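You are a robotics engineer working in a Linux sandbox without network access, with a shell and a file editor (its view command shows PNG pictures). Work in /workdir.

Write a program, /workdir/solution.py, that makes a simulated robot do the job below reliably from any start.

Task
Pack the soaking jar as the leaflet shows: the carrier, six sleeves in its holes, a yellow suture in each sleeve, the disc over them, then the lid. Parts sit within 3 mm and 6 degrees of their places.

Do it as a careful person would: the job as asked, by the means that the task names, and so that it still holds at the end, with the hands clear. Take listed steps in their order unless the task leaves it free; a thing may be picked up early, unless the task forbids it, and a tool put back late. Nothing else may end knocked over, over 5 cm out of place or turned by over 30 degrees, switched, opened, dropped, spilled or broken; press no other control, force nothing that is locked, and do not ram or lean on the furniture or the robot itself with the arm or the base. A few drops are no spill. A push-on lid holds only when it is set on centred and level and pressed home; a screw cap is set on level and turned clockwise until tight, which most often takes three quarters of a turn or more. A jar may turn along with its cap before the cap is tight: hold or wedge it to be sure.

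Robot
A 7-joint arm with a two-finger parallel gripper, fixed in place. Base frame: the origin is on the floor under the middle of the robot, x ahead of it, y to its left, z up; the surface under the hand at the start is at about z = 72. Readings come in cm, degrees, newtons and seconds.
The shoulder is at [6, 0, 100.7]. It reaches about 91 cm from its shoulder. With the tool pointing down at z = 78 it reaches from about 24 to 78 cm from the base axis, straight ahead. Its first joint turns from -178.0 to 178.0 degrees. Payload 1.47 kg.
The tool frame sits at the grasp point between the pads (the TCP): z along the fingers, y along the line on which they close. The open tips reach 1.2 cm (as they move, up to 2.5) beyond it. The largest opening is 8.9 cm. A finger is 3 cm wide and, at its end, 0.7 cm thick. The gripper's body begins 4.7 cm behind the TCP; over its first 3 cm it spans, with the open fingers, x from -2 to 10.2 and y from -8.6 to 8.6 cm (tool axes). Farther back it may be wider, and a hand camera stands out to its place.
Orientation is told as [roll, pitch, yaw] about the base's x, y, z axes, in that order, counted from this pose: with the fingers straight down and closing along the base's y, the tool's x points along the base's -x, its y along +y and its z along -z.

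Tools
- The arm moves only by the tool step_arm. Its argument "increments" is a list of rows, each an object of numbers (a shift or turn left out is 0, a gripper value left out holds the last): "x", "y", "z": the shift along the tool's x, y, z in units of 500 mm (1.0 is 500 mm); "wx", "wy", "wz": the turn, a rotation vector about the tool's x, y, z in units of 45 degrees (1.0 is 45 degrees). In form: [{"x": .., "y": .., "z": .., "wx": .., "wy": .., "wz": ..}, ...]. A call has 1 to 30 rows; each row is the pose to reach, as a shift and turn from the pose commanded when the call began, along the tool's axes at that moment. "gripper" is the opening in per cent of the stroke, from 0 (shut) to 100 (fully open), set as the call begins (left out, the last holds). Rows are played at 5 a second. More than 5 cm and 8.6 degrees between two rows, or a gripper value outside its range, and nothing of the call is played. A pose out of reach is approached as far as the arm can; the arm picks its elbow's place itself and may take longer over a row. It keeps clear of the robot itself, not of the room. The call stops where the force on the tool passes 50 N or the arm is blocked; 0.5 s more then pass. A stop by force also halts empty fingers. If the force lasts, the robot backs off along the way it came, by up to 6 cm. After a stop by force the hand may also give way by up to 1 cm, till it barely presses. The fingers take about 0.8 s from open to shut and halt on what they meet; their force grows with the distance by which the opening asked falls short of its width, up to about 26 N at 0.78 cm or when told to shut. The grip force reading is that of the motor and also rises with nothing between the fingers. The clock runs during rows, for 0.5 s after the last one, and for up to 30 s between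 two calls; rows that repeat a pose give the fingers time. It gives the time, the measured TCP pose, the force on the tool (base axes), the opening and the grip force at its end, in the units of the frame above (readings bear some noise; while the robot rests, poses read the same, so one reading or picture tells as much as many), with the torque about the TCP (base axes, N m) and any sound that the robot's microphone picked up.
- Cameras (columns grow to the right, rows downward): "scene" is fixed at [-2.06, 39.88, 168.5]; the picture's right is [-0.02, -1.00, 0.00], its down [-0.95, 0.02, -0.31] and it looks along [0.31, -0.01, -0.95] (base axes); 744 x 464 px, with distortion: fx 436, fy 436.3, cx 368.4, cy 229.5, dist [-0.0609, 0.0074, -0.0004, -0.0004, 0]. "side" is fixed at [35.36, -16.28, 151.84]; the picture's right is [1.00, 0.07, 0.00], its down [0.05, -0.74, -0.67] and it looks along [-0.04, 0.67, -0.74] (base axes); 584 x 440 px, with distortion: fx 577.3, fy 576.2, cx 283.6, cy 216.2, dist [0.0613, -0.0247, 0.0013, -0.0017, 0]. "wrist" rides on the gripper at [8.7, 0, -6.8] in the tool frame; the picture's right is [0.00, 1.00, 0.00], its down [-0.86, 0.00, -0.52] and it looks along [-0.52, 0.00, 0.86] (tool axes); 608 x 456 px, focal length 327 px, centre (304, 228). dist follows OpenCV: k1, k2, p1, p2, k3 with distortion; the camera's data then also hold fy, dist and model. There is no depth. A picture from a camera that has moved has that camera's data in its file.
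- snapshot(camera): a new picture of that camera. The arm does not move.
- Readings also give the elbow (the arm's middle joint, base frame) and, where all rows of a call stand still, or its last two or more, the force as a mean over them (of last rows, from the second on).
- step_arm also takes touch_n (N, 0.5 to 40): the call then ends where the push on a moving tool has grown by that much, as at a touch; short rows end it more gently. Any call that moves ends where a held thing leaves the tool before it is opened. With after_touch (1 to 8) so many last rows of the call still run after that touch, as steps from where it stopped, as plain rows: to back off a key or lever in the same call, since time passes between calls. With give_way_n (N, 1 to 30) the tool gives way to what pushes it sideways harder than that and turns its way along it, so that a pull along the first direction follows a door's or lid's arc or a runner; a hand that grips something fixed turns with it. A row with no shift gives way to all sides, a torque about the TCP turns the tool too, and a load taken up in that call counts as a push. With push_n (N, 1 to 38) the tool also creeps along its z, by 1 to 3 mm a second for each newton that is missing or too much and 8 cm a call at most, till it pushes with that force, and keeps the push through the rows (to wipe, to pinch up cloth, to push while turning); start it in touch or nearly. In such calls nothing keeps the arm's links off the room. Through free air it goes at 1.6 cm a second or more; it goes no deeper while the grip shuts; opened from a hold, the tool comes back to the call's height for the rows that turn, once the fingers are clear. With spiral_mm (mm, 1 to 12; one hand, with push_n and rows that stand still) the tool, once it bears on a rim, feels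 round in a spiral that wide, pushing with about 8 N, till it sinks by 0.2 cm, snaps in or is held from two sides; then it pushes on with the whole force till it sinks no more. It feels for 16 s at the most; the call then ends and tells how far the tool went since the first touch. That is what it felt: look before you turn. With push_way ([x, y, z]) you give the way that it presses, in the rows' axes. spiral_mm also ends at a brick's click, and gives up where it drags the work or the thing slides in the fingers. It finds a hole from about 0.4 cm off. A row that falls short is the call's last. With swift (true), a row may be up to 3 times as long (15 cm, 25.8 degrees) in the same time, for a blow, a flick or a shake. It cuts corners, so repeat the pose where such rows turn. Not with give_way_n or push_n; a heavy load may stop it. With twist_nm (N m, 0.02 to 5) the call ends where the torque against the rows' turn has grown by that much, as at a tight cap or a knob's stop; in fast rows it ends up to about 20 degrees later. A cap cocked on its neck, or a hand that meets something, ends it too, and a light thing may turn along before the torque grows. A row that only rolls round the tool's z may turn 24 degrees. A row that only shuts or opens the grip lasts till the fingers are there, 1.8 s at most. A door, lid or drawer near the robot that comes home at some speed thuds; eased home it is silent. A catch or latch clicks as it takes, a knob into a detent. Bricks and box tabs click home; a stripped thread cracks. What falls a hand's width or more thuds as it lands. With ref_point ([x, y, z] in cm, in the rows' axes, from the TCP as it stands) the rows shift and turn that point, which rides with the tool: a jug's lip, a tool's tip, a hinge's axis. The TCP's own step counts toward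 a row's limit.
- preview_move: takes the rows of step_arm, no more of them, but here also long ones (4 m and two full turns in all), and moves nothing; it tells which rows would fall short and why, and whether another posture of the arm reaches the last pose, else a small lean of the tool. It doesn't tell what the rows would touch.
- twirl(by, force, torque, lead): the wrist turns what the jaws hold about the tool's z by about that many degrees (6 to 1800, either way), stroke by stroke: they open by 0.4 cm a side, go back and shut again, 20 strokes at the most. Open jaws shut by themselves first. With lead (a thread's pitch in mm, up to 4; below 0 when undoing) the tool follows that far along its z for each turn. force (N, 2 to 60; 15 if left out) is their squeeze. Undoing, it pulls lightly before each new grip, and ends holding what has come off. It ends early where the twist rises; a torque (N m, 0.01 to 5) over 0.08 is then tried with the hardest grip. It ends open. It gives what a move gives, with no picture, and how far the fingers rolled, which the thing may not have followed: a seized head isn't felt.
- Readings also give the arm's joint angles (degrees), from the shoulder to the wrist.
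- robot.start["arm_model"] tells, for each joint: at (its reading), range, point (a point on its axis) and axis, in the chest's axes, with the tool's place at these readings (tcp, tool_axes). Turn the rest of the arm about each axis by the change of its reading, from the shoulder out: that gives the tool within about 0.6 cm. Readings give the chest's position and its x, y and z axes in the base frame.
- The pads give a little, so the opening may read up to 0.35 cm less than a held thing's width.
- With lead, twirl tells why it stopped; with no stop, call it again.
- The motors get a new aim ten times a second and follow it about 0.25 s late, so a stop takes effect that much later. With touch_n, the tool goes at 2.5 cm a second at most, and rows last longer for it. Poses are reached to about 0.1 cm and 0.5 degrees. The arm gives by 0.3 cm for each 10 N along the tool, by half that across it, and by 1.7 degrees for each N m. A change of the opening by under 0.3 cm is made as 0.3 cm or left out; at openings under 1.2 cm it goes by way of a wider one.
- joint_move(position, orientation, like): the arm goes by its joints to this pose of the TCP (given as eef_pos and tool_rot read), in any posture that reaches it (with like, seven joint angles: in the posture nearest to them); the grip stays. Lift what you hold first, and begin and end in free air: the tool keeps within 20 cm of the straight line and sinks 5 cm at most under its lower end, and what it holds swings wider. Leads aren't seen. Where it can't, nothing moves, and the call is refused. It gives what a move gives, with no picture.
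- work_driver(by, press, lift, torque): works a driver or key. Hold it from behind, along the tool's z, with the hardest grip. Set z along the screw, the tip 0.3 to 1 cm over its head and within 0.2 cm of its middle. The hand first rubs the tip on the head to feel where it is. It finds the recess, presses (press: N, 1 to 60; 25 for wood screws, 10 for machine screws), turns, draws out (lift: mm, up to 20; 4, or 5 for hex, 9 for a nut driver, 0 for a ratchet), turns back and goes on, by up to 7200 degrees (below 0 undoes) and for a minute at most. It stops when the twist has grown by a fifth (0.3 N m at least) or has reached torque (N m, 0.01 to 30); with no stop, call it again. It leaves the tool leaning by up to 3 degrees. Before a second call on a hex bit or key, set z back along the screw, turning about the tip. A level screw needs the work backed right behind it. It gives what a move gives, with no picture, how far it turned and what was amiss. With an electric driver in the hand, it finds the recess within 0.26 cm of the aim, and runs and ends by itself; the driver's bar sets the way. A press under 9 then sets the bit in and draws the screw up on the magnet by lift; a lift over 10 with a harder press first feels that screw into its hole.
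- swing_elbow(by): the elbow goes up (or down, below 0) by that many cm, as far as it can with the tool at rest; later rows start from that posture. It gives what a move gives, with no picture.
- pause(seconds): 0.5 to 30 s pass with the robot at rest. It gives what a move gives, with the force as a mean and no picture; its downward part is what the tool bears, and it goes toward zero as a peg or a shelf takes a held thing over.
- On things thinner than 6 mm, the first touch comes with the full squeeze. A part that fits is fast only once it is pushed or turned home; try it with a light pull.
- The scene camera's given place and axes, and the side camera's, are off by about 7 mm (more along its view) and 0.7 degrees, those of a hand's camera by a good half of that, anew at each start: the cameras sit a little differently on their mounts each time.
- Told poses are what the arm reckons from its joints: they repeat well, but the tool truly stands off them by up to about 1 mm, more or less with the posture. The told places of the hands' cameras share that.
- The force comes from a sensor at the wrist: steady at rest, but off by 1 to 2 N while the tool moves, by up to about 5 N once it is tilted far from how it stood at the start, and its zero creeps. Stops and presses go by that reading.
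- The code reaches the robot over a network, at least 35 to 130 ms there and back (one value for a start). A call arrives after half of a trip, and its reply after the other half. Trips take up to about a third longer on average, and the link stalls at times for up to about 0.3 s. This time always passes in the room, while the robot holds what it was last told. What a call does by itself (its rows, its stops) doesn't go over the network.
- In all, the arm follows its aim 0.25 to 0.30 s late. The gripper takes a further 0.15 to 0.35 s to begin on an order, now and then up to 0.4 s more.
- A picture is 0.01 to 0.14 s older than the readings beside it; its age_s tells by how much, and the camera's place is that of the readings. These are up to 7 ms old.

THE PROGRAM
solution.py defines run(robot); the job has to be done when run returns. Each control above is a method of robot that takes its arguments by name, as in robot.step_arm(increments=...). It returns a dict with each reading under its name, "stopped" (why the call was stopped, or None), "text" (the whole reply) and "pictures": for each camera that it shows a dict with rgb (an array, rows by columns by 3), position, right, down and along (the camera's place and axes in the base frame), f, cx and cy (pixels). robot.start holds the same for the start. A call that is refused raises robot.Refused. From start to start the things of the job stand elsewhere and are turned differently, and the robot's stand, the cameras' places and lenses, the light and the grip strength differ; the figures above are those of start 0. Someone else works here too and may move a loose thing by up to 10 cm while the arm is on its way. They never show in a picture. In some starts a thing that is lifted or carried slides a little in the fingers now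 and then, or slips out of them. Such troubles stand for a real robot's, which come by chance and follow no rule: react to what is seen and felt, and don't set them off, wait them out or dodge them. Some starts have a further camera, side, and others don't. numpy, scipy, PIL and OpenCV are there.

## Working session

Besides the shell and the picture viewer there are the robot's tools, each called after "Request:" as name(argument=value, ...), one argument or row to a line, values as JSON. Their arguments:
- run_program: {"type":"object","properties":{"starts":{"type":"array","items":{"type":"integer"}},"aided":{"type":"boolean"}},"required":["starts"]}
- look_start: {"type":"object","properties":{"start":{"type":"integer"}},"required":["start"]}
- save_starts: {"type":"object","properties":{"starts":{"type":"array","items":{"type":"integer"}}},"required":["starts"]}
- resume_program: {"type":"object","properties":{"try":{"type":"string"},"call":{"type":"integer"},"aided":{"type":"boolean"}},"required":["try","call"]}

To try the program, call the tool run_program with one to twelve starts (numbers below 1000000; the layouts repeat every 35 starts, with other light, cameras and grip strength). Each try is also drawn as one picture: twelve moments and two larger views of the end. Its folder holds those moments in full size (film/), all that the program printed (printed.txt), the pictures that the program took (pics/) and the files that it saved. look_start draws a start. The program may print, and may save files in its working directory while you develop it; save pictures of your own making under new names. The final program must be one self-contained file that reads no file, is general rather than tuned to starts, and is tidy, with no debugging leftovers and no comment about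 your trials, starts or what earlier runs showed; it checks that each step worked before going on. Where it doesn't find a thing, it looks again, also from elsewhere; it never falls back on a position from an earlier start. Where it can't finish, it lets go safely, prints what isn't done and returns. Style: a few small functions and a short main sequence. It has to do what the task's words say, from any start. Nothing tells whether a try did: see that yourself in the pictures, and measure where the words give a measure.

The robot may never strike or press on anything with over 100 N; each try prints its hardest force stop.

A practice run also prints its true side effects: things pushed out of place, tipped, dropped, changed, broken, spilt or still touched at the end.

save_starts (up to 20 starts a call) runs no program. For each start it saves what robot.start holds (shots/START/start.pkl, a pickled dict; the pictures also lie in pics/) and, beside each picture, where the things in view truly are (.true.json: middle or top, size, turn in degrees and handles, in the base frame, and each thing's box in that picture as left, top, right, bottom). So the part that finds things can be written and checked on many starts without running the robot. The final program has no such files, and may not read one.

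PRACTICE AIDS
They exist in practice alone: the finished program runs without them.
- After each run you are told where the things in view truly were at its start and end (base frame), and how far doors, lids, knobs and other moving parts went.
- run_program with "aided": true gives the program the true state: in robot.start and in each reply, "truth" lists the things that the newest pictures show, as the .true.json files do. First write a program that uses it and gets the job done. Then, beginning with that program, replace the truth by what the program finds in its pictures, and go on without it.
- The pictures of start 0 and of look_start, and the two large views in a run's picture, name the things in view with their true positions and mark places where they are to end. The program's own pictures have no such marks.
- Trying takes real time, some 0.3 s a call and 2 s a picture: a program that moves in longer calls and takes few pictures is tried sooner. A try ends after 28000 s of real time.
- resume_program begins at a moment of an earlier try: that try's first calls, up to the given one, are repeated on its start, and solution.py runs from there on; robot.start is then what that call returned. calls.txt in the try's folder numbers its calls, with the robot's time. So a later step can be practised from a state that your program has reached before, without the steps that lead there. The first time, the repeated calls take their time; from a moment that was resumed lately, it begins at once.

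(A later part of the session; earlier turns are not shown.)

Request:
run_program(
  starts=[11,12,13,14,16,18,19,21,22,23,24,25],
  aided=true,
)

```text
start 11: the program ran to its end; ended at 636 s after 336 calls; force stops 0; side effects: none; picture: runs/015_start11/film.png
truly, at the start (base frame, cm): suture carrier middle [34.3, 42.3, 77.5], turned 148.0 degrees; needle sleeve middle [13.6, 58.8, 75.5], turned -45.0 degrees; needle sleeve middle [15.7, 56.7, 75.5], turned -45.0 degrees; needle sleeve middle [17.8, 54.6, 75.5], turned -45.0 degrees; needle sleeve middle [19.9, 52.4, 75.5], turned -45.0 degrees; needle sleeve middle [22.0, 50.3, 75.5], turned -45.0 degrees; needle sleeve middle [24.1, 48.2, 75.5], turned -45.0 degrees; suture hank middle [41.6, 31.3, 75.7], turned -39.0 degrees; suture hank middle [43.9, 29.4, 75.7], turned -39.0 degrees; suture hank middle [46.3, 27.5, 75.7], turned -39.0 degrees; suture hank middle [48.6, 25.6, 75.7], turned -39.0 degrees; suture hank middle [50.9, 23.7, 75.7], turned -39.0 degrees; suture hank middle [53.3, 21.9, 75.7], turned -39.0 degrees; hold-down disc middle [24.2, 66.0, 72.8], turned 154.0 degrees; glass soaking jar middle [40.3, 57.9, 76.0], turned 90.0 degrees; domed lid middle [55.5, 40.8, 75.5], turned -102.0 degrees
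truly, at the end (base frame, cm): suture carrier middle [40.3, 58.0, 78.1], turned 111.0 degrees; needle sleeve middle [41.3, 55.3, 76.0], turned 175.0 degrees; needle sleeve middle [39.3, 60.7, 76.0], turned -2.0 degrees; needle sleeve middle [42.2, 60.2, 76.0], turned -17.0 degrees; needle sleeve middle [37.4, 58.5, 76.0], turned -2.0 degrees; needle sleeve middle [43.2, 57.5, 76.0], turned -90.0 degrees; needle sleeve middle [38.5, 55.7, 76.0], turned -124.0 degrees; suture hank middle [39.4, 60.7, 76.4], turned -64.0 degrees; suture hank middle [38.5, 55.7, 76.4], turned 11.0 degrees; suture hank middle [42.2, 60.2, 76.4], turned -50.0 degrees; suture hank middle [37.4, 58.5, 76.4], turned 21.0 degrees; suture hank middle [43.2, 57.5, 76.4], turned -58.0 degrees; suture hank middle [41.3, 55.3, 76.4], turned -146.0 degrees; hold-down disc middle [40.3, 58.0, 80.8], turned 139.0 degrees; glass soaking jar middle [40.3, 57.9, 76.0], turned 90.0 degrees; domed lid middle [40.3, 58.1, 82.7], turned -110.0 degrees
 302.1 #31 c152 EVENT straighten 1.20
 537.7 #52 c276 EVENT blocked disc [0.03 0.05 3.44]
 541.9 #52 c279 EVENT blocked disc [0.05 0.14 3.53]
 554.7 #54 c288 EVENT centre [-0.1  -0.13  0.6 ]
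 589.7 #56 c309 EVENT not there lid <0.87 [55.52 40.9  72.  ] 0.1>
real 933 s, 63 pictures

start 12: the program ran to its end; ended at 649 s after 341 calls; force stops 0; side effects: none; picture: runs/015_start12/film.png
truly, at the start (base frame, cm): suture carrier middle [20.8, 40.1, 77.5], turned -40.0 degrees; needle sleeve middle [3.4, 56.5, 75.5], turned -39.0 degrees; needle sleeve middle [5.7, 54.6, 75.5], turned -39.0 degrees; needle sleeve middle [8.0, 52.7, 75.5], turned -39.0 degrees; needle sleeve middle [10.4, 50.9, 75.5], turned -39.0 degrees; needle sleeve middle [12.7, 49.0, 75.5], turned -39.0 degrees; needle sleeve middle [15.0, 47.1, 75.5], turned -39.0 degrees; suture hank middle [29.8, 29.7, 75.7], turned -27.0 degrees; suture hank middle [32.5, 28.4, 75.7], turned -27.0 degrees; suture hank middle [35.1, 27.0, 75.7], turned -27.0 degrees; suture hank middle [37.8, 25.7, 75.7], turned -27.0 degrees; suture hank middle [40.5, 24.3, 75.7], turned -27.0 degrees; hold-down disc middle [24.8, 55.4, 72.8], turned 68.0 degrees; glass soaking jar middle [41.7, 48.6, 76.0], turned -163.0 degrees; domed lid middle [54.0, 30.3, 75.5], turned -100.0 degrees; suture packet middle [57.1, 9.0, 72.8], turned 46.0 degrees
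truly, at the end (base frame, cm): suture carrier middle [41.8, 48.5, 78.1], turned -82.0 degrees; needle sleeve middle [44.1, 50.4, 76.0], turned -104.0 degrees; needle sleeve middle [39.1, 49.6, 76.0], turned -12.0 degrees; needle sleeve middle [39.5, 46.7, 76.0], turned 26.0 degrees; needle sleeve middle [42.2, 45.7, 76.0], turned -142.0 degrees; needle sleeve middle [41.4, 51.4, 76.0], turned -14.0 degrees; needle sleeve middle [44.5, 47.5, 76.0], turned -149.0 degrees; hold-down disc middle [41.8, 48.6, 80.8], turned 24.0 degrees; glass soaking jar middle [41.7, 48.5, 76.0], turned -163.0 degrees; domed lid middle [51.5, 20.6, 75.5], turned -100.0 degrees; sleeve block middle [9.3, 51.5, 73.4], turned -39.0 degrees
truly, parts that move: white mailer left inner wall turns from 90 (shut) to 0 (open) degrees: 0 at the start, 0 to 0 on the way, 0 at the end; white mailer left wall top turns from 90 (shut) to 0 (open) degrees: 0 at the start, 0 to 0 on the way, 0 at the end; white mailer left outer wall turns from 90 (shut) to 0 (open) degrees: -0 at the start, -0 to -0 on the way, -0 at the end; white mailer left back ear turns from 90 (shut) to 0 (open) degrees: 0 at the start, 0 to 0 on the way, 0 at the end
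  38.8 #7 c19 EVENT straighten 1.50
 444.9 #40 c225 EVENT straighten 1.10
 587.3 #54 c302 EVENT centre [ 0.09 -0.16  0.6 ]
 622.5 #56 c326 EVENT not there lid <0.96 [53.92 30.23 72.  ] -1.1>
Stopped: cannot find or grip the lid. Not done: lid.
real 885 s, 64 pictures

start 13: the program ran to its end; ended at 609 s after 317 calls; force stops 0; side effects: none; picture: runs/015_start13/film.png
truly, at the start (base frame, cm): suture carrier middle [20.4, 52.5, 77.5], turned -176.0 degrees; needle sleeve middle [0.9, 70.8, 75.5], turned -48.0 degrees; needle sleeve middle [2.9, 68.6, 75.5], turned -48.0 degrees; needle sleeve middle [4.9, 66.4, 75.5], turned -48.0 degrees; needle sleeve middle [6.9, 64.2, 75.5], turned -48.0 degrees; needle sleeve middle [9.0, 62.0, 75.5], turned -48.0 degrees; needle sleeve middle [11.0, 59.8, 75.5], turned -48.0 degrees; suture hank middle [29.7, 45.9, 75.7], turned -35.0 degrees; suture hank middle [32.2, 44.2, 75.7], turned -35.0 degrees; suture hank middle [34.7, 42.5, 75.7], turned -35.0 degrees; suture hank middle [37.1, 40.7, 75.7], turned -35.0 degrees; suture hank middle [39.6, 39.0, 75.7], turned -35.0 degrees; suture hank middle [42.0, 37.3, 75.7], turned -35.0 degrees; hold-down disc middle [17.2, 73.1, 72.8], turned 54.0 degrees; glass soaking jar middle [28.4, 65.7, 76.0], turned 133.0 degrees; domed lid middle [51.1, 48.4, 75.5], turned 179.0 degrees
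truly, at the end (base frame, cm): suture carrier middle [28.3, 65.7, 78.1], turned 146.0 degrees; needle sleeve middle [25.9, 67.3, 76.0], turned -23.0 degrees; needle sleeve middle [25.7, 64.5, 76.0], turned -144.0 degrees; needle sleeve middle [30.7, 64.1, 76.0], turned -109.0 degrees; needle sleeve middle [28.1, 62.9, 76.0], turned -57.0 degrees; needle sleeve middle [28.5, 68.7, 76.0], turned -12.0 degrees; needle sleeve middle [30.9, 67.0, 76.0], turned -121.0 degrees; suture hank middle [30.9, 67.0, 76.5], turned -84.0 degrees; suture hank middle [25.9, 67.3, 76.4], turned -36.0 degrees; suture hank middle [25.7, 64.5, 76.5], turned 104.0 degrees; suture hank middle [28.5, 68.6, 76.5], turned -102.0 degrees; suture hank middle [30.7, 64.1, 76.5], turned -117.0 degrees; suture hank middle [28.1, 62.8, 76.5], turned -100.0 degrees; hold-down disc middle [28.3, 65.7, 80.8], turned 44.0 degrees; glass soaking jar middle [28.4, 65.7, 76.0], turned 133.0 degrees; domed lid middle [28.4, 65.5, 82.7], turned -157.0 degrees
  38.0 #7 c19 EVENT straighten 0.00
  77.8 #11 c30 EVENT straighten 2.40
 268.7 #27 c132 EVENT straighten 2.20
 288.0 #28 c141 EVENT straighten 1.80
 312.5 #30 c153 EVENT straighten 1.70
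real 903 s, 58 pictures

start 14: the program ran to its end; ended at 611 s after 309 calls; force stops 0; side effects: none; picture: runs/015_start14/film.png
truly, at the start (base frame, cm): suture carrier middle [28.5, 54.0, 77.5], turned -32.0 degrees; needle sleeve middle [9.4, 75.5, 75.5], turned -61.0 degrees; needle sleeve middle [10.9, 72.8, 75.5], turned -61.0 degrees; needle sleeve middle [12.3, 70.2, 75.5], turned -61.0 degrees; needle sleeve middle [13.8, 67.6, 75.5], turned -61.0 degrees; needle sleeve middle [15.3, 65.0, 75.5], turned -61.0 degrees; needle sleeve middle [16.7, 62.3, 75.5], turned -61.0 degrees; suture hank middle [35.5, 45.3, 75.7], turned -49.0 degrees; suture hank middle [37.5, 43.0, 75.7], turned -49.0 degrees; suture hank middle [39.5, 40.8, 75.7], turned -49.0 degrees; suture hank middle [41.5, 38.5, 75.7], turned -49.0 degrees; suture hank middle [43.4, 36.3, 75.7], turned -49.0 degrees; suture hank middle [45.4, 34.0, 75.7], turned -49.0 degrees; hold-down disc middle [22.5, 77.1, 72.8], turned -91.0 degrees; glass soaking jar middle [39.3, 62.0, 76.0], turned 137.0 degrees; domed lid middle [51.1, 47.2, 75.5], turned 25.0 degrees
truly, at the end (base frame, cm): suture carrier middle [39.3, 62.0, 78.1], turned -62.0 degrees; needle sleeve middle [37.8, 59.5, 76.0], turned -63.0 degrees; needle sleeve middle [40.9, 64.4, 76.0], turned -7.0 degrees; needle sleeve middle [38.0, 64.5, 76.0], turned -41.0 degrees; needle sleeve middle [40.7, 59.4, 76.0], turned -87.0 degrees; needle sleeve middle [42.2, 61.9, 76.0], turned -60.0 degrees; needle sleeve middle [36.4, 62.1, 76.0], turned -2.0 degrees; suture hank middle [38.0, 64.5, 76.5], turned -77.0 degrees; suture hank middle [36.4, 62.1, 76.4], turned -12.0 degrees; suture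 hank middle [42.3, 61.8, 76.5], turned -18.0 degrees; suture hank middle [40.9, 64.4, 76.4], turned -10.0 degrees; suture hank middle [40.7, 59.4, 76.5], turned -132.0 degrees; suture hank middle [37.4, 59.8, 79.0], turned 19.0 degrees; hold-down disc middle [22.5, 77.1, 72.8], turned -91.0 degrees; glass soaking jar middle [39.3, 62.0, 76.0], turned 137.0 degrees; domed lid middle [51.1, 47.2, 75.5], turned 25.0 degrees
  39.0 #7 c19 EVENT straighten 1.80
  82.2 #11 c30 EVENT straighten 2.60
 418.4 #39 c210 EVENT straighten 1.80
 451.1 #42 c229 EVENT stop stopped in row 5: the held thing left the tool; the commanded pose is  [45.55, 34.13, 87.29] [0.1, -0.2, -0.1]
 451.1 #42 c229 EVENT slip suture [45.39 34.18 79.74]
The suture slipped out of the fingers.
 551.4 #51 c280 EVENT blocked suture [-0.03  0.04  2.43]
 602.7 #59 c306 EVENT straighten -1.60
 608.1 #60 c308 EVENT not there suture <0.27 [62.66 18.53 72.6 ] 0.8>
Stopped: cannot find or grip the suture. Not done: suture, disc, lid.
real 857 s, 61 pictures

start 16: the program ran to its end; ended at 613 s after 332 calls; force stops 0; side effects: none; picture: runs/015_start16/film.png
truly, at the start (base frame, cm): suture carrier middle [32.8, 42.7, 77.5], turned -32.0 degrees; needle sleeve middle [15.5, 59.8, 75.5], turned -52.0 degrees; needle sleeve middle [17.4, 57.5, 75.5], turned -52.0 degrees; needle sleeve middle [19.2, 55.1, 75.5], turned -52.0 degrees; needle sleeve middle [21.1, 52.8, 75.5], turned -52.0 degrees; needle sleeve middle [23.0, 50.4, 75.5], turned -52.0 degrees; needle sleeve middle [24.8, 48.1, 75.5], turned -52.0 degrees; suture hank middle [48.0, 31.2, 75.7], turned -24.0 degrees; suture hank middle [50.8, 30.0, 75.7], turned -24.0 degrees; suture hank middle [53.5, 28.8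, 75.7], turned -24.0 degrees; suture hank middle [56.2, 27.6, 75.7], turned -24.0 degrees; suture hank middle [59.0, 26.4, 75.7], turned -24.0 degrees; suture hank middle [61.7, 25.2, 75.7], turned -24.0 degrees; hold-down disc middle [33.2, 71.7, 72.8], turned 93.0 degrees; glass soaking jar middle [43.3, 55.5, 76.0], turned 171.0 degrees; domed lid middle [59.3, 42.7, 75.5], turned 41.0 degrees
truly, at the end (base frame, cm): suture carrier middle [43.3, 55.4, 78.1], turned -75.0 degrees; needle sleeve middle [40.5, 56.2, 76.0], turned -9.0 degrees; needle sleeve middle [46.1, 54.7, 76.0], turned -53.0 degrees; needle sleeve middle [45.4, 57.5, 76.0], turned -32.0 degrees; needle sleeve middle [41.3, 53.4, 76.0], turned -147.0 degrees; needle sleeve middle [44.0, 52.6, 76.0], turned -97.0 degrees; needle sleeve middle [42.6, 58.2, 76.0], turned 33.0 degrees; hold-down disc middle [43.4, 55.5, 80.8], turned 79.0 degrees; glass soaking jar middle [43.3, 55.5, 76.0], turned 171.0 degrees; domed lid middle [43.3, 55.5, 82.7], turned 59.0 degrees; sleeve block middle [20.2, 53.9, 73.4], turned -51.0 degrees; leaflet middle [51.9, 79.5, 85.3], turned -41.0 degrees; hank block middle [54.8, 28.2, 73.4], turned -24.0 degrees
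truly, parts that move: white mailer left inner wall turns from 90 (shut) to 0 (open) degrees: 0 at the start, 0 to 0 on the way, 0 at the end; white mailer left wall top turns from 90 (shut) to 0 (open) degrees: 0 at the start, 0 to 0 on the way, 0 at the end; white mailer left outer wall turns from 90 (shut) to 0 (open) degrees: -0 at the start, -0 to -0 on the way, -0 at the end
 142.6 #18 c73 EVENT straighten 1.40
 308.5 #31 c160 EVENT straighten -0.90
 557.8 #54 c295 EVENT centre [0.15 0.07 0.6 ]
real 849 s, 59 pictures

start 18: the program ran to its end; ended at 649 s after 327 calls; force stops 0; side effects: none; picture: runs/015_start18/film.png
truly, at the start (base frame, cm): suture carrier middle [19.9, 63.2, 77.5], turned -155.0 degrees; needle sleeve middle [14.6, 51.3, 75.5], turned -54.0 degrees; needle sleeve middle [16.4, 48.9, 75.5], turned -54.0 degrees; needle sleeve middle [18.1, 46.4, 75.5], turned -54.0 degrees; needle sleeve middle [19.9, 44.0, 75.5], turned -54.0 degrees; needle sleeve middle [21.6, 41.5, 75.5], turned -54.0 degrees; needle sleeve middle [23.4, 39.1, 75.5], turned -54.0 degrees; suture hank middle [32.3, 33.7, 75.7], turned -36.0 degrees; suture hank middle [34.8, 32.0, 75.7], turned -36.0 degrees; suture hank middle [37.2, 30.2, 75.7], turned -36.0 degrees; suture hank middle [39.6, 28.5, 75.7], turned -36.0 degrees; suture hank middle [42.1, 26.7, 75.7], turned -36.0 degrees; suture hank middle [44.5, 25.0, 75.7], turned -36.0 degrees; hold-down disc middle [31.3, 70.4, 72.8], turned 152.0 degrees; glass soaking jar middle [35.6, 49.3, 76.0], turned 119.0 degrees; domed lid middle [53.4, 32.8, 75.5], turned -164.0 degrees
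truly, at the end (base frame, cm): suture carrier middle [35.5, 49.4, 78.1], turned -147.0 degrees; needle sleeve middle [33.0, 47.8, 76.0], turned 11.0 degrees; needle sleeve middle [35.6, 46.4, 76.0], turned -124.0 degrees; needle sleeve middle [32.9, 50.6, 76.0], turned 87.0 degrees; needle sleeve middle [38.1, 48.0, 76.0], turned -79.0 degrees; needle sleeve middle [37.9, 50.9, 76.0], turned -34.0 degrees; needle sleeve middle [35.3, 52.3, 76.0], turned -88.0 degrees; suture hank middle [32.9, 50.7, 76.5], turned -38.0 degrees; suture hank middle [35.6, 46.5, 76.5], turned 174.0 degrees; suture hank middle [37.9, 51.0, 76.5], turned -86.0 degrees; suture hank middle [35.3, 52.3, 76.5], turned -50.0 degrees; suture hank middle [34.0, 48.4, 76.2], turned 70.0 degrees; hold-down disc middle [31.3, 70.4, 72.8], turned 152.0 degrees; glass soaking jar middle [35.6, 49.3, 76.0], turned 119.0 degrees; domed lid middle [53.4, 32.8, 75.5], turned -164.0 degrees; sleeve block middle [19.0, 45.2, 73.4], turned -54.0 degrees
truly, parts that move: white mailer left inner wall turns from 90 (shut) to 0 (open) degrees: 0 at the start, 0 to 0 on the way, 0 at the end
  30.0 #5 c15 EVENT straighten 1.90
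  43.1 #7 c22 EVENT straighten 1.90
 140.3 #15 c62 EVENT straighten 1.90
 150.6 #16 c67 EVENT blocked sleeve [-0.13 -0.01  0.76]
 157.2 #16 c72 EVENT blocked sleeve [0.11 0.06 0.66]
 164.1 #16 c77 EVENT blocked sleeve [-0.09 -0.09  0.57]
 168.4 #16 c80 EVENT blocked sleeve [-0.07  0.27  0.9 ]
 290.6 #25 c141 EVENT blocked sleeve [0.08 0.05 0.76]
 297.3 #25 c146 EVENT blocked sleeve [-0.14  0.13  0.79]
 301.6 #25 c149 EVENT blocked sleeve [ 0.2  -0.13  0.72]
 339.4 #27 c168 EVENT straighten 2.00
 440.6 #35 c219 EVENT straighten 1.50
 604.7 #49 c305 EVENT slid suture [-0.78  0.    0.  ]
Stopped: cannot find or grip the suture. Not done: suture, disc, lid.
real 887 s, 58 pictures

start 19: the program ran to its end; ended at 609 s after 309 calls; force stops 0; side effects: none; picture: runs/015_start19/film.png
truly, at the start (base frame, cm): suture carrier middle [29.0, 38.6, 77.5], turned -154.0 degrees; needle sleeve middle [5.8, 57.8, 75.5], turned -29.0 degrees; needle sleeve middle [8.4, 56.3, 75.5], turned -29.0 degrees; needle sleeve middle [11.1, 54.9, 75.5], turned -29.0 degrees; needle sleeve middle [13.7, 53.4, 75.5], turned -29.0 degrees; needle sleeve middle [16.3, 52.0, 75.5], turned -29.0 degrees; needle sleeve middle [18.9, 50.5, 75.5], turned -29.0 degrees; suture hank middle [39.1, 26.2, 75.7], turned -22.0 degrees; suture hank middle [41.9, 25.1, 75.7], turned -22.0 degrees; suture hank middle [44.6, 24.0, 75.7], turned -22.0 degrees; suture hank middle [47.4, 22.9, 75.7], turned -22.0 degrees; suture hank middle [50.2, 21.8, 75.7], turned -22.0 degrees; suture hank middle [53.0, 20.7, 75.7], turned -22.0 degrees; hold-down disc middle [22.2, 61.4, 72.8], turned -95.0 degrees; glass soaking jar middle [38.5, 54.5, 76.0], turned -98.0 degrees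; domed lid middle [49.9, 39.2, 75.5], turned 34.0 degrees
truly, at the end (base frame, cm): suture carrier middle [38.5, 54.6, 78.1], turned 164.0 degrees; needle sleeve middle [37.8, 57.5, 76.0], turned -84.0 degrees; needle sleeve middle [40.6, 56.7, 76.0], turned -129.0 degrees; needle sleeve middle [39.2, 51.8, 76.0], turned 144.0 degrees; needle sleeve middle [36.4, 52.6, 76.0], turned 47.0 degrees; needle sleeve middle [35.7, 55.5, 76.0], turned 77.0 degrees; needle sleeve middle [41.3, 53.8, 76.0], turned -69.0 degrees; suture hank middle [39.2, 51.9, 76.4], turned -150.0 degrees; suture hank middle [37.9, 57.5, 76.4], turned -36.0 degrees; suture hank middle [35.7, 55.4, 76.5], turned -6.0 degrees; suture hank middle [36.4, 52.5, 76.4], turned 74.0 degrees; suture hank middle [40.6, 56.6, 76.5], turned -30.0 degrees; suture hank middle [41.3, 53.9, 76.4], turned -69.0 degrees; hold-down disc middle [38.5, 54.7, 80.8], turned -81.0 degrees; glass soaking jar middle [38.5, 54.6, 76.0], turned -98.0 degrees; domed lid middle [38.5, 54.7, 82.7], turned 16.0 degrees
  38.8 #7 c19 EVENT straighten -0.80
 130.8 #15 c57 EVENT straighten -1.20
real 837 s, 58 pictures

start 21: the program ran to its end; ended at 649 s after 332 calls; force stops 0; side effects: none; picture: runs/015_start21/film.png
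truly, at the start (base frame, cm): suture carrier middle [28.2, 38.4, 77.5], turned 33.0 degrees; needle sleeve middle [5.6, 50.3, 75.5], turned -38.0 degrees; needle sleeve middle [8.0, 48.4, 75.5], turned -38.0 degrees; needle sleeve middle [10.4, 46.6, 75.5], turned -38.0 degrees; needle sleeve middle [12.7, 44.8, 75.5], turned -38.0 degrees; needle sleeve middle [15.1, 42.9, 75.5], turned -38.0 degrees; needle sleeve middle [17.5, 41.1, 75.5], turned -38.0 degrees; suture hank middle [31.9, 24.9, 75.7], turned -43.0 degrees; suture hank middle [34.0, 22.8, 75.7], turned -43.0 degrees; suture hank middle [36.2, 20.8, 75.7], turned -43.0 degrees; suture hank middle [38.4, 18.7, 75.7], turned -43.0 degrees; suture hank middle [40.6, 16.7, 75.7], turned -43.0 degrees; suture hank middle [42.8, 14.6, 75.7], turned -43.0 degrees; hold-down disc middle [25.2, 62.3, 72.8], turned 62.0 degrees; glass soaking jar middle [35.0, 50.2, 76.0], turned 49.0 degrees; domed lid middle [53.4, 32.3, 75.5], turned 57.0 degrees
truly, at the end (base frame, cm): suture carrier middle [34.9, 50.1, 78.1], turned 12.0 degrees; needle sleeve middle [34.0, 47.4, 76.0], turned 128.0 degrees; needle sleeve middle [37.7, 50.7, 76.0], turned -27.0 degrees; needle sleeve middle [35.8, 52.9, 76.0], turned -11.0 degrees; needle sleeve middle [33.0, 52.3, 76.0], turned -53.0 degrees; needle sleeve middle [36.9, 48.0, 76.0], turned 169.0 degrees; needle sleeve middle [32.1, 49.5, 76.0], turned 31.0 degrees; suture hank middle [33.0, 52.3, 76.4], turned -48.0 degrees; suture hank middle [34.0, 47.4, 76.4], turned 136.0 degrees; suture hank middle [36.9, 48.1, 76.4], turned -31.0 degrees; suture hank middle [37.8, 50.7, 76.4], turned 18.0 degrees; suture hank middle [35.8, 52.9, 76.4], turned -10.0 degrees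; suture hank middle [32.1, 49.6, 76.4], turned 29.0 degrees; hold-down disc middle [34.9, 50.2, 80.8], turned 99.0 degrees; glass soaking jar middle [35.0, 50.2, 76.0], turned 49.0 degrees; domed lid middle [34.9, 50.3, 82.7], turned 47.0 degrees
  38.2 #7 c19 EVENT straighten -0.40
 349.3 #33 c173 EVENT straighten 0.30
 478.1 #44 c241 EVENT straighten 0.30
 498.8 #45 c251 EVENT straighten 0.10
 591.1 #52 c294 EVENT straighten 1.00
 595.1 #54 c298 EVENT centre [-0.05  0.17  0.6 ]
real 909 s, 59 pictures

start 22: the program ran to its end; ended at 696 s after 349 calls; force stops 0; side effects: none; picture: runs/015_start22/film.png
truly, at the start (base frame, cm): suture carrier middle [22.8, 46.4, 77.5], turned -68.0 degrees; needle sleeve middle [1.5, 68.4, 75.5], turned -52.0 degrees; needle sleeve middle [3.3, 66.1, 75.5], turned -52.0 degrees; needle sleeve middle [5.2, 63.7, 75.5], turned -52.0 degrees; needle sleeve middle [7.0, 61.3, 75.5], turned -52.0 degrees; needle sleeve middle [8.9, 59.0, 75.5], turned -52.0 degrees; needle sleeve middle [10.7, 56.6, 75.5], turned -52.0 degrees; suture hank middle [35.1, 42.8, 75.7], turned -67.0 degrees; suture hank middle [36.3, 40.0, 75.7], turned -67.0 degrees; suture hank middle [37.5, 37.3, 75.7], turned -67.0 degrees; suture hank middle [38.7, 34.5, 75.7], turned -67.0 degrees; suture hank middle [39.9, 31.7, 75.7], turned -67.0 degrees; suture hank middle [41.0, 29.0, 75.7], turned -67.0 degrees; hold-down disc middle [24.7, 76.1, 72.8], turned -169.0 degrees; glass soaking jar middle [29.7, 60.8, 76.0], turned 13.0 degrees; domed lid middle [46.0, 48.5, 75.5], turned 165.0 degrees
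truly, at the end (base frame, cm): suture carrier middle [29.5, 60.6, 78.1], turned -107.0 degrees; needle sleeve middle [28.7, 57.8, 76.0], turned 135.0 degrees; needle sleeve middle [26.7, 59.9, 76.0], turned 51.0 degrees; needle sleeve middle [30.4, 63.4, 76.0], turned -37.0 degrees; needle sleeve middle [32.3, 61.3, 76.0], turned -138.0 degrees; needle sleeve middle [31.5, 58.5, 76.0], turned 166.0 degrees; needle sleeve middle [27.5, 62.8, 76.0], turned 3.0 degrees; suture hank middle [30.3, 63.4, 76.4], turned -85.0 degrees; suture hank middle [28.4, 58.5, 76.2], turned 77.0 degrees; suture hank middle [32.3, 61.3, 76.5], turned -31.0 degrees; suture hank middle [31.6, 58.5, 76.5], turned -168.0 degrees; suture hank middle [26.8, 60.0, 76.5], turned 7.0 degrees; suture hank middle [27.6, 62.7, 76.4], turned 46.0 degrees; hold-down disc middle [24.7, 76.1, 72.8], turned -169.0 degrees; glass soaking jar middle [29.7, 60.8, 76.0], turned 13.0 degrees; domed lid middle [46.0, 48.5, 75.5], turned 165.0 degrees
  40.2 #7 c19 EVENT straighten 20.30
  80.2 #11 c30 EVENT straighten 2.50
 503.8 #45 c245 EVENT straighten 116.40
 520.7 #46 c251 EVENT blocked suture [0.03 0.08 3.04]
 524.4 #46 c254 EVENT blocked suture [0.19 0.01 3.03]
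 531.5 #46 c259 EVENT blocked suture [-0.2   0.06  2.43]
 536.6 #46 c263 EVENT blocked suture [0.06 0.22 3.05]
 543.4 #46 c268 EVENT blocked suture [-0.13 -0.12  2.43]
 547.1 #46 c271 EVENT blocked suture [-0.07  0.14  3.04]
 553.4 #46 c276 EVENT blocked suture [ 0.04 -0.11  3.02]
 557.8 #46 c279 EVENT blocked suture [ 0.34 -0.01  2.31]
 577.1 #46 c288 EVENT straighten 0.60
 597.8 #48 c298 EVENT stop stopped in row 4: the held thing left the tool; the commanded pose is  [39.81, 31.91, 86.94] [0.6, 0.4, 0.4]
 597.8 #48 c298 EVENT slip suture [39.83 31.74 79.37]
The suture slipped out of the fingers.
 644.2 #55 c322 EVENT straighten 1.30
Stopped: cannot find or grip the suture. Not done: suture, disc, lid.
real 1009 s, 65 pictures

start 23: the program ran to its end; ended at 1278 s after 1260 calls; force stops 0; side effects: sj hank is still touched; picture: runs/015_start23/film.png
truly, at the start (base frame, cm): suture carrier middle [30.7, 45.5, 77.5], turned -44.0 degrees; needle sleeve middle [8.8, 61.0, 75.5], turned -46.0 degrees; needle sleeve middle [10.9, 58.8, 75.5], turned -46.0 degrees; needle sleeve middle [13.0, 56.7, 75.5], turned -46.0 degrees; needle sleeve middle [15.1, 54.5, 75.5], turned -46.0 degrees; needle sleeve middle [17.1, 52.3, 75.5], turned -46.0 degrees; needle sleeve middle [19.2, 50.2, 75.5], turned -46.0 degrees; suture hank middle [40.4, 33.9, 75.7], turned -52.0 degrees; suture hank middle [42.3, 31.6, 75.7], turned -52.0 degrees; suture hank middle [44.1, 29.2, 75.7], turned -52.0 degrees; suture hank middle [46.0, 26.8, 75.7], turned -52.0 degrees; suture hank middle [47.8, 24.5, 75.7], turned -52.0 degrees; suture hank middle [49.7, 22.1, 75.7], turned -52.0 degrees; hold-down disc middle [20.1, 74.2, 72.8], turned 79.0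 degrees; glass soaking jar middle [27.4, 63.0, 76.0], turned 128.0 degrees; domed lid middle [49.9, 48.8, 75.5], turned 137.0 degrees
truly, at the end (base frame, cm): suture carrier middle [27.3, 63.0, 78.1], turned -68.0 degrees; needle sleeve middle [24.4, 63.4, 76.0], turned 2.0 degrees; needle sleeve middle [30.1, 62.6, 76.0], turned -95.0 degrees; needle sleeve middle [25.5, 60.8, 76.0], turned -109.0 degrees; needle sleeve middle [28.4, 60.4, 76.0], turned -136.0 degrees; needle sleeve middle [29.1, 65.3, 76.0], turned 3.0 degrees; needle sleeve middle [26.2, 65.7, 76.0], turned -40.0 degrees; suture hank middle [40.4, 33.9, 75.7], turned -52.0 degrees; suture hank middle [42.3, 31.6, 75.7], turned -52.0 degrees; suture hank middle [44.1, 29.2, 75.7], turned -52.0 degrees; suture hank middle [38.7, 51.5, 88.7], turned -131.0 degrees; suture hank middle [47.8, 24.5, 75.7], turned -52.0 degrees; hold-down disc middle [20.1, 74.2, 72.8], turned 79.0 degrees; glass soaking jar middle [27.4, 63.0, 76.0], turned 128.0 degrees; domed lid middle [49.9, 48.8, 75.5], turned 137.0 degrees; leaflet middle [62.0, 67.3, 85.3], turned -51.0 degrees
  26.6 #3 c11 EVENT straighten 1.60
  76.1 #11 c30 EVENT straighten 2.40
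 330.0 #31 c164 EVENT straighten 2.00
 357.8 #33 c176 EVENT straighten -110.80
              ^^^^^^^^
    yield from _iterencode_dict(o, _current_indent_level)
    yield from chunks
    yield from chunks
    yield from chunks
    yield _floatstr(value)
          ~~~~~~~~~^^^^^^^
RecursionError: maximum recursion depth exceeded

real 1638 s, 35 pictures

start 24: the program ran to its end; ended at 703 s after 380 calls; force stops 0; side effects: none; picture: runs/015_start24/film.png
truly, at the start (base frame, cm): suture carrier middle [32.9, 51.2, 77.5], turned -29.0 degrees; needle sleeve middle [10.8, 72.9, 75.5], turned -26.0 degrees; needle sleeve middle [13.5, 71.6, 75.5], turned -26.0 degrees; needle sleeve middle [16.2, 70.3, 75.5], turned -26.0 degrees; needle sleeve middle [18.9, 69.0, 75.5], turned -26.0 degrees; needle sleeve middle [21.6, 67.7, 75.5], turned -26.0 degrees; needle sleeve middle [24.3, 66.3, 75.5], turned -26.0 degrees; suture hank middle [38.4, 40.5, 75.7], turned -46.0 degrees; suture hank middle [40.4, 38.4, 75.7], turned -46.0 degrees; suture hank middle [42.5, 36.2, 75.7], turned -46.0 degrees; suture hank middle [44.6, 34.0, 75.7], turned -46.0 degrees; suture hank middle [46.6, 31.8, 75.7], turned -46.0 degrees; suture hank middle [48.7, 29.7, 75.7], turned -46.0 degrees; hold-down disc middle [33.9, 76.4, 72.8], turned 77.0 degrees; glass soaking jar middle [45.0, 64.9, 76.0], turned -147.0 degrees; domed lid middle [52.1, 47.2, 75.5], turned -144.0 degrees
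truly, at the end (base frame, cm): suture carrier middle [45.0, 65.0, 78.1], turned -56.0 degrees; needle sleeve middle [46.6, 62.6, 76.0], turned -39.0 degrees; needle sleeve middle [47.9, 65.2, 76.0], turned -49.0 degrees; needle sleeve middle [43.7, 62.3, 76.0], turned -77.0 degrees; needle sleeve middle [42.1, 64.8, 76.0], turned -133.0 degrees; needle sleeve middle [43.4, 67.4, 76.0], turned -34.0 degrees; needle sleeve middle [46.3, 67.6, 76.0], turned -59.0 degrees; suture hank middle [42.1, 64.8, 76.4], turned -72.0 degrees; suture hank middle [43.7, 62.3, 76.4], turned -128.0 degrees; suture hank middle [46.2, 67.5, 76.4], turned -111.0 degrees; suture hank middle [46.6, 62.5, 76.4], turned -64.0 degrees; hold-down disc middle [44.9, 65.0, 80.8], turned 82.0 degrees; glass soaking jar middle [45.0, 64.9, 76.0], turned -147.0 degrees; domed lid middle [45.0, 65.1, 82.7], turned -131.0 degrees; leaflet middle [64.4, 76.8, 85.3], turned -55.0 degrees; hank block middle [43.5, 35.0, 73.4], turned -46.0 degrees
  26.2 #3 c11 EVENT straighten -4.20
  45.8 #7 c22 EVENT straighten 0.80
  84.6 #11 c33 EVENT straighten 2.20
 283.5 #27 c143 EVENT straighten 2.10
 495.3 #44 c255 EVENT straighten 1.40
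 588.1 #52 c305 EVENT blocked disc [-0.04  0.07  3.41]
 592.1 #52 c308 EVENT blocked disc [-0.    0.27  3.6 ]
 598.7 #52 c313 EVENT blocked disc [-0.08 -0.18  3.37]
 603.0 #52 c316 EVENT blocked disc [-0.14  0.16  3.61]
 607.2 #52 c319 EVENT blocked disc [ 0.14 -0.08  3.6 ]
 619.8 #54 c328 EVENT centre [-0.2  -0.01  0.6 ]
 653.5 #56 c351 EVENT not there lid <0.85 [52.01 47.18 72.  ] 1.3>
real 990 s, 63 pictures

start 25: the program ran to its end; ended at 645 s after 331 calls; force stops 0; side effects: none; picture: runs/015_start25/film.png
truly, at the start (base frame, cm): suture carrier middle [24.9, 36.1, 77.5], turned 57.0 degrees; needle sleeve middle [7.4, 52.5, 75.5], turned -18.0 degrees; needle sleeve middle [10.3, 51.6, 75.5], turned -18.0 degrees; needle sleeve middle [13.1, 50.6, 75.5], turned -18.0 degrees; needle sleeve middle [16.0, 49.7, 75.5], turned -18.0 degrees; needle sleeve middle [18.8, 48.7, 75.5], turned -18.0 degrees; needle sleeve middle [21.7, 47.8, 75.5], turned -18.0 degrees; suture hank middle [34.7, 25.1, 75.7], turned -24.0 degrees; suture hank middle [37.4, 23.9, 75.7], turned -24.0 degrees; suture hank middle [40.1, 22.6, 75.7], turned -24.0 degrees; suture hank middle [42.8, 21.4, 75.7], turned -24.0 degrees; suture hank middle [45.6, 20.1, 75.7], turned -24.0 degrees; suture hank middle [48.3, 18.9, 75.7], turned -24.0 degrees; hold-down disc middle [23.3, 65.7, 72.8], turned -121.0 degrees; glass soaking jar middle [36.6, 49.0, 76.0], turned -117.0 degrees; domed lid middle [50.0, 31.9, 75.5], turned 48.0 degrees
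truly, at the end (base frame, cm): suture carrier middle [36.6, 48.9, 78.1], turned 27.0 degrees; needle sleeve middle [39.1, 47.4, 76.0], turned -175.0 degrees; needle sleeve middle [36.7, 51.8, 76.0], turned 16.0 degrees; needle sleeve middle [39.2, 50.2, 76.0], turned -54.0 degrees; needle sleeve middle [34.2, 50.5, 76.0], turned -29.0 degrees; needle sleeve middle [36.4, 46.0, 76.0], turned 140.0 degrees; needle sleeve middle [34.0, 47.5, 76.0], turned 52.0 degrees; suture hank middle [34.2, 50.4, 76.5], turned -6.0 degrees; suture hank middle [36.8, 51.8, 76.4], turned 69.0 degrees; suture hank middle [39.0, 47.3, 76.4], turned -106.0 degrees; suture hank middle [34.0, 47.6, 76.4], turned 55.0 degrees; suture hank middle [36.4, 46.0, 76.4], turned -40.0 degrees; suture hank middle [39.2, 50.2, 76.4], turned -69.0 degrees; hold-down disc middle [36.6, 48.9, 80.8], turned -129.0 degrees; glass soaking jar middle [36.6, 49.0, 76.0], turned -117.0 degrees; domed lid middle [36.6, 48.9, 82.7], turned 30.0 degrees
  38.0 #7 c19 EVENT straighten -0.20
 385.4 #39 c192 EVENT straighten 1.70
 407.6 #40 c202 EVENT straighten 0.20
 410.0 #41 c204 EVENT slid suture [ 0.39 -0.    0.  ]
 462.9 #44 c232 EVENT straighten 1.90
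 489.0 #46 c245 EVENT straighten 0.70
real 904 s, 62 pictures
```

```bash
cd /workdir; for s in 11 12 24; do echo == $s; grep -A14 "EVENT centre" runs/015_start$s/out.txt | cut -c1-210; done; echo; grep -E "^c(32[0-9]) " runs/015_start12/joints.txt
```

```text
== 11
 554.7 #54 c288 EVENT centre [-0.1  -0.13  0.6 ]
 554.7 #54 c288 plan [ 0.5  59.41 21.  ]
 561.6 #54 c292 at carrier None [ 0.02  0.01 -0.  ]
 563.0 #54 c293 gripped carrier 0.80
 571.9 #55 c299 jar <0.68 [40.36 58.04 80.  ] 18.8> [0.15 0.17 0.  ] [0.81 0.6  0.9  0.87 0.96]
 571.9 #55 c299 centre <0.76 [40.3  58.02 72.  ] 0.0> [0.06 0.02 0.6 ]
 571.9 #55 c299 plan [ 0.49 54.54 21.  ]
 575.5 #56 c301 take lid <0.87 [55.52 40.9  72.  ] 0.1> [0.   0.02 0.  ]
 575.5 #56 c301 plan [ 0.49 54.55 21.  ]
 586.8 #56 c307 at lid None [ 0.03 -0.07 -0.09]
 588.2 #56 c308 gripped lid 0.00
 589.7 #56 c309 EVENT not there lid <0.87 [55.52 40.9  72.  ] 0.1>
 599.6 #59 c316 survey lid [0.79]
 599.6 #59 c316 plan [ 0.49 68.51 21.  ]
 605.7 #60 c318 take lid <0.87 [47.76 47.07 72.  ] 0.3> [ 0.1  -0.03  0.  ]
== 12
 587.3 #54 c302 EVENT centre [ 0.09 -0.16  0.6 ]
 587.3 #54 c302 plan [ 0.5  53.49 21.  ]
 595.5 #54 c307 at carrier None [0.03 0.01 0.06]
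 596.7 #54 c308 gripped carrier 0.76
 605.9 #55 c316 jar <0.72 [41.75 48.48 80.  ] 23.8> [0.01 0.21 0.  ] [0.84 0.66 0.85 0.74 0.92]
 605.9 #55 c316 centre <0.79 [41.65 48.39 72.  ] 0.6> [0.09 0.09 0.6 ]
 605.9 #55 c316 plan [ 0.48 67.33 21.  ]
 609.3 #56 c318 take lid <0.96 [53.92 30.23 72.  ] -1.1> [ 0.14 -0.    0.  ]
 609.3 #56 c318 plan [ 0.48 67.25 21.  ]
 619.7 #56 c324 at lid None [-0.01 -0.06 -0.03]
 621.1 #56 c325 gripped lid 0.00
 622.5 #56 c326 EVENT not there lid <0.96 [53.92 30.23 72.  ] -1.1>
 632.1 #59 c333 survey lid []
 638.2 #61 c337 survey lid []
 648.5 #63 c341 survey lid []
== 24
 619.8 #54 c328 EVENT centre [-0.2  -0.01  0.6 ]
 619.8 #54 c328 plan [ 0.47 59.17 24.  ]
 626.3 #54 c332 at carrier None [0.02 0.02 0.01]
 627.5 #54 c333 gripped carrier 0.80
 636.7 #55 c341 jar <0.72 [44.88 64.93 80.  ] 22.4> [0.14 0.02 0.  ] [0.82 0.65 0.88 0.87 0.71]
 636.7 #55 c341 centre <0.69 [44.89 64.9  72.  ] 0.6> [-0.    0.03  0.6 ]
 636.7 #55 c341 plan [ 0.5 45.7 21. ]
 639.9 #56 c343 take lid <0.85 [52.01 47.18 72.  ] 1.3> [-0.04 -0.01  0.  ]
 639.9 #56 c343 plan [ 0.5  45.72 21.  ]
 650.7 #56 c349 at lid None [0.02 0.05 0.03]
 652.1 #56 c350 gripped lid 0.00
 653.5 #56 c351 EVENT not there lid <0.85 [52.01 47.18 72.  ] 1.3>
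 663.0 #59 c358 survey lid [0.76]
 663.0 #59 c358 plan [ 0.5  43.74 21.  ]
 669.4 #60 c360 take lid <0.85 [60.27 51.93 72.  ] -15.0> [ 0.01 -0.    0.  ]

c320 step_arm [61.4, 18.9, -33.7, 117.2, 40.2, 36.4, -67.4] [15.1, 10.59, 127.01] [53.97, 30.44, 87.48] [0.0, 0.1, 0.8]
c321 step_arm [58.7, 25.0, -30.1, 117.6, 49.3, 32.1, -75.1] [16.81, 12.8, 125.3] [54.03, 30.32, 82.33] [0.1, -0.1, 0.8]
c322 step_arm [56.5, 27.2, -27.2, 117.7, 53.7, 29.9, -79.2] [17.7, 13.31, 124.6] [53.92, 30.38, 80.28] [0.0, -0.1, 0.8]
c323 step_arm [56.7, 27.4, -27.3, 117.4, 53.2, 30.0, -78.4] [17.68, 13.4, 124.6] [54.05, 30.42, 80.3] [0.2, -0.1, 0.8]
c324 step_arm [57.1, 27.3, -27.6, 117.7, 52.6, 29.7, -77.9] [17.59, 13.4, 124.57] [53.96, 30.32, 80.25] [0.2, 0.1, 0.6]
c325 step_arm [57.1, 27.3, -27.6, 117.7, 52.6, 29.7, -77.9] [17.59, 13.4, 124.57] [53.96, 30.32, 80.25] [0.0, 0.2, 0.7]
c326 step_arm [57.1, 27.3, -27.6, 117.7, 52.6, 29.7, -77.9] [17.59, 13.4, 124.57] [53.96, 30.32, 80.25] [0.2, 0.1, 0.8]
c327 step_arm [65.0, 12.0, -38.7, 113.7, 30.3, 44.5, -59.0] [13.21, 7.8, 128.48] [53.98, 30.32, 94.71] [0.1, 0.0, 0.6]
c328 step_arm [71.7, -5.6, -35.3, 124.6, -6.7, 28.9, 4.8] [9.29, 0.41, 130.32] [51.16, 32.58, 102.65] [0.0, 0.1, 0.8]
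```

```bash
cd /workdir; echo == 14; sed -n '/#41 /,$p' runs/015_start14/out.txt | grep -v -E " (plan|jar) " | cut -c1-170 | head -50; echo == 18;  sed -n '/#48 /,$p' runs/015_start18/out.txt | cut -c1-170|head -20; echo == 23; sed -n '/#32 /,$p' runs/015_start23/out.txt | cut -c1-170 | head; sed -n '160,184p' runs/015_start23/joints.txt | head -0; grep -E "^c1(6[6-9]|7[0-9]|8[0-4]) " runs/015_start23/joints.txt
```

```text
== 14
 435.9 #41 c221 holes [0.82 0.9  0.92 0.9  0.78 0.77] [53.02 37.54  0.    0.    0.   40.5 ]
 435.9 #41 c221 done suture 3
 439.6 #42 c223 take suture <0.96 [45.41 34.16 72.6 ] -0.9> [-0.13  0.01  0.  ]
 448.2 #42 c227 at suture None [ 0.03 -0.02 -0.04]
 449.7 #42 c228 gripped suture 0.45
 451.1 #42 c229 EVENT stop stopped in row 5: the held thing left the tool; the commanded pose is  [45.55, 34.13, 87.29] [0.1, -0.2, -0.1]
 451.1 #42 c229 EVENT slip suture [45.39 34.18 79.74]
 454.0 #43 c231 holes [0.73 0.79 0.85 0.93 0.8  0.71] [41.18 44.9  35.97  0.    0.    0.  ]
 454.0 #43 c231 done suture 3
 458.9 #44 c233 take suture <0.98 [37.48 43.23 72.6 ] 1.2> [-0.06 -0.01  0.  ]
 470.1 #44 c239 at suture None [ 0.02 -0.    0.08]
 471.6 #44 c240 gripped suture 0.45
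 476.3 #45 c243 held suture -0.12 0.45
 476.3 #45 c243 holes [0.89 0.77 0.82 0.81 0.72 0.74] [36.69 30.44  0.    0.    0.   29.46]
 481.6 #45 c245 above suture None [ 0.02 -0.03  3.4 ] [36.37 62.15 76.5 ]
 485.1 #45 c246 down suture False [ 0.01  0.02 -0.01] 0.45
 489.5 #46 c250 holes [0.83 0.84 0.86 0.74 0.71 0.7 ] [50.8  39.45 30.93  0.    0.   40.44]
 489.5 #46 c250 done suture 2
 494.1 #47 c252 take suture <0.93 [43.43 36.48 72.6 ] 0.5> [-0.22  0.05  0.  ]
 502.8 #47 c256 at suture None [-0.04  0.02  0.01]
 504.4 #47 c257 gripped suture 0.45
 510.5 #48 c260 held suture 0.00 0.45
 510.5 #48 c260 holes [0.92 0.91 0.91 0.86 0.75 0.84] [39.75 23.78 26.84  0.    0.   38.51]
 516.0 #48 c262 above suture None [-0.02  0.05  3.29] [40.71 59.46 76.5 ]
 519.2 #48 c263 down suture False [ 0.01  0.03 -0.01] 0.45
 523.8 #49 c267 holes [0.87 0.94 0.94 0.83 0.78 0.77] [52.82 33.29 43.36  0.   23.42 35.84]
 523.8 #49 c267 done suture 1
 528.7 #50 c269 take suture <0.85 [45.32 33.83 72.6 ] 1.4> [-0.04  0.04  0.  ]
 537.7 #50 c273 at suture None [ 0.01 -0.01  0.02]
 539.2 #50 c274 gripped suture 0.45
 544.5 #51 c277 held suture 0 0.45
 544.5 #51 c277 holes [0.88 0.82 0.94 0.81 0.77 0.7 ] [30.5  24.49 28.82  0.   21.1  44.04]
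 549.7 #51 c279 above suture None [ 0.   -0.    3.28] [37.74 59.58 76.5 ]
 551.4 #51 c280 down suture True [-0.03  0.04  2.43] 0.45
 551.4 #51 c280 EVENT blocked suture [-0.03  0.04  2.43]
 556.3 #51 c284 above suture None [-0.15  0.22  3.26] [37.74 59.58 76.5 ]
 559.5 #51 c285 down suture False [-0.25  0.16  0.08] 0.45
 564.0 #52 c289 holes [0.88 0.85 0.85 0.71 0.75 0.73] [36.91 32.93 33.74  0.   28.9  36.17]
 564.0 #52 c289 done suture 1
 575.4 #55 c296 survey suture []
 583.9 #57 c300 survey suture []
 595.5 #59 c304 survey suture [0.4]
 602.7 #59 c306 EVENT straighten -1.60
 608.1 #60 c308 take suture <0.27 [62.66 18.53 72.6 ] 0.8> [-0.14  0.09  0.  ]
 608.1 #60 c308 EVENT not there suture <0.27 [62.66 18.53 72.6 ] 0.8>
== 18
 588.8 #48 c297 take suture <0.93 [42.07 27.06 72.6 ] 2.3> [-0.    0.05  0.  ]
 588.8 #48 c297 plan [ 0.42 91.87 21.  ]
 597.2 #48 c301 at suture None [0.02 0.   0.02]
 598.6 #48 c302 gripped suture 0.44
 604.7 #49 c305 held suture -0.78 0.44
 604.7 #49 c305 EVENT slid suture [-0.78  0.    0.  ]
 604.7 #49 c305 jar <0.99 [35.45 49.58 72.6 ] 33.2> [-0.05  0.06  0.  ] [0.99 0.68 0.06 0.7  0.52]
 604.7 #49 c305 holes [0.9  0.84 0.89 0.87 0.92 0.87] [28.52 33.43 22.97  0.   15.93 26.11]
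 610.2 #49 c307 above suture None [-0.    0.04  3.34] [33.02 47.99 76.5 ]
 613.7 #49 c308 down suture False [-0.05  0.05  0.02] 0.44
 618.0 #50 c312 jar <0.99 [35.49 49.51 72.6 ] 33.3> [ 0.04 -0.07  0.  ] [ 0.99  0.93 -0.03  0.63  0.53]
 618.0 #50 c312 holes [0.9  0.87 0.94 0.92 0.98 0.81] [35.4  36.26 39.44  0.   23.81 34.91]
 618.0 #50 c312 done suture 1
 631.0 #53 c319 survey suture []
 638.1 #55 c323 survey suture []
 648.8 #57 c327 survey suture []
== 23
 332.5 #32 c166 jar <0.99 [27.36 62.96 72.6 ] 51.7> [ 0.04 -0.01  0.  ] [0.99 0.93 0.26 0.66 0.71]
 332.5 #32 c166 holes [0.69 0.81 0.92 0.91 0.92 0.67] [0. 0. 0. 0. 0. 0.]
 332.5 #32 c166 done sleeve 0
 332.5 #32 c166 plan [ 0.35 33.9  15.  ]
 336.9 #33 c168 take suture <0.95 [46.01 26.75 72.6 ] -0.2> [-0.05 -0.16  0.  ]
 336.9 #33 c168 plan [  0.34 123.77  33.  ]
 349.3 #33 c173 at suture None [ 0.02 -0.    0.05]
 350.8 #33 c174 gripped suture 0.43
 357.8 #33 c176 EVENT straighten -110.80
 360.1 #34 c178 held suture 0 0.43
c167 step_arm [62.9, -12.4, -31.3, 152.7, -17.6, 18.5, 12.9] [7.5, -3.01, 130.32] [41.13, 23.68, 87.58] [-0.3, 0.5, -0.6]
c169 step_arm [62.9, -12.4, -31.3, 152.7, -17.6, 18.5, 13.0] [7.5, -3.01, 130.32] [41.12, 23.7, 87.58] [-0.4, 0.6, -0.6]
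c170 step_arm [135.1, -38.8, -107.0, 119.2, -5.3, 53.3, -94.9] [23.41, -10.3, 122.61] [46.25, 26.4, 87.56] [-0.2, -0.1, -0.7]
c171 step_arm [140.3, -43.1, -114.3, 120.8, -8.9, 46.9, -95.8] [25.7, -10.11, 120.6] [46.3, 26.38, 82.15] [-0.2, -0.2, -0.5]
c172 step_arm [142.0, -45.1, -116.8, 121.2, -10.7, 44.5, -95.8] [26.61, -10.12, 119.72] [46.17, 26.44, 80.07] [-0.5, -0.4, -0.8]
c173 step_arm [141.5, -45.4, -116.5, 121.2, -10.6, 44.4, -96.1] [26.51, -10.29, 119.6] [46.25, 26.39, 80.2] [-0.5, -0.3, -0.9]
c174 step_arm [141.5, -45.4, -116.5, 121.2, -10.6, 44.4, -96.2] [26.51, -10.29, 119.6] [46.25, 26.39, 80.2] [-0.5, -0.3, -0.9]
c175 step_arm [126.6, -31.5, -94.2, 109.8, 1.7, 68.9, -92.3] [19.49, -9.42, 125.5] [46.29, 26.48, 99.58] [-0.3, -0.2, -0.8]
c176 step_arm [175.4, -49.3, -110.8, 68.6, -41.2, 98.5, 22.0] [29.79, 3.0, 118.4] [54.13, 32.23, 97.88] [-0.1, 0.2, -0.8]
c177 step_arm [175.4, -54.6, -89.9, 99.8, -61.2, 80.0, 54.1] [30.21, 3.3, 117.7] [36.39, 47.76, 94.85] [-0.1, 0.2, -0.6]
c179 step_arm [175.5, -53.4, -90.9, 99.7, -59.9, 78.9, 53.5] [29.9, 3.41, 118.11] [36.43, 47.84, 94.87] [-0.4, 0.3, -0.7]
c180 step_arm [175.4, -52.5, -91.5, 100.1, -59.3, 77.8, 53.4] [29.71, 3.3, 118.39] [36.33, 47.97, 94.88] [-0.4, 0.2, -0.4]
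c181 step_arm [175.2, -52.6, -91.4, 100.2, -59.3, 77.7, 53.4] [29.71, 3.3, 118.39] [36.34, 47.94, 94.88] [-0.5, 0.2, -0.5]
c182 step_arm [175.5, -52.4, -91.6, 100.4, -59.7, 77.5, 53.3] [29.7, 3.41, 118.39] [36.25, 48.05, 94.77] [-0.4, 0.1, -0.4]
c183 step_arm [175.3, -51.5, -92.3, 101.0, -59.1, 75.7, 53.4] [29.39, 3.3, 118.8] [36.21, 48.26, 94.69] [-0.2, 0.2, -0.5]
c184 step_arm [175.3, -51.5, -92.4, 100.9, -59.1, 75.8, 53.4] [29.39, 3.3, 118.8] [36.25, 48.25, 94.69] [-0.1, 0.2, -0.4]
```

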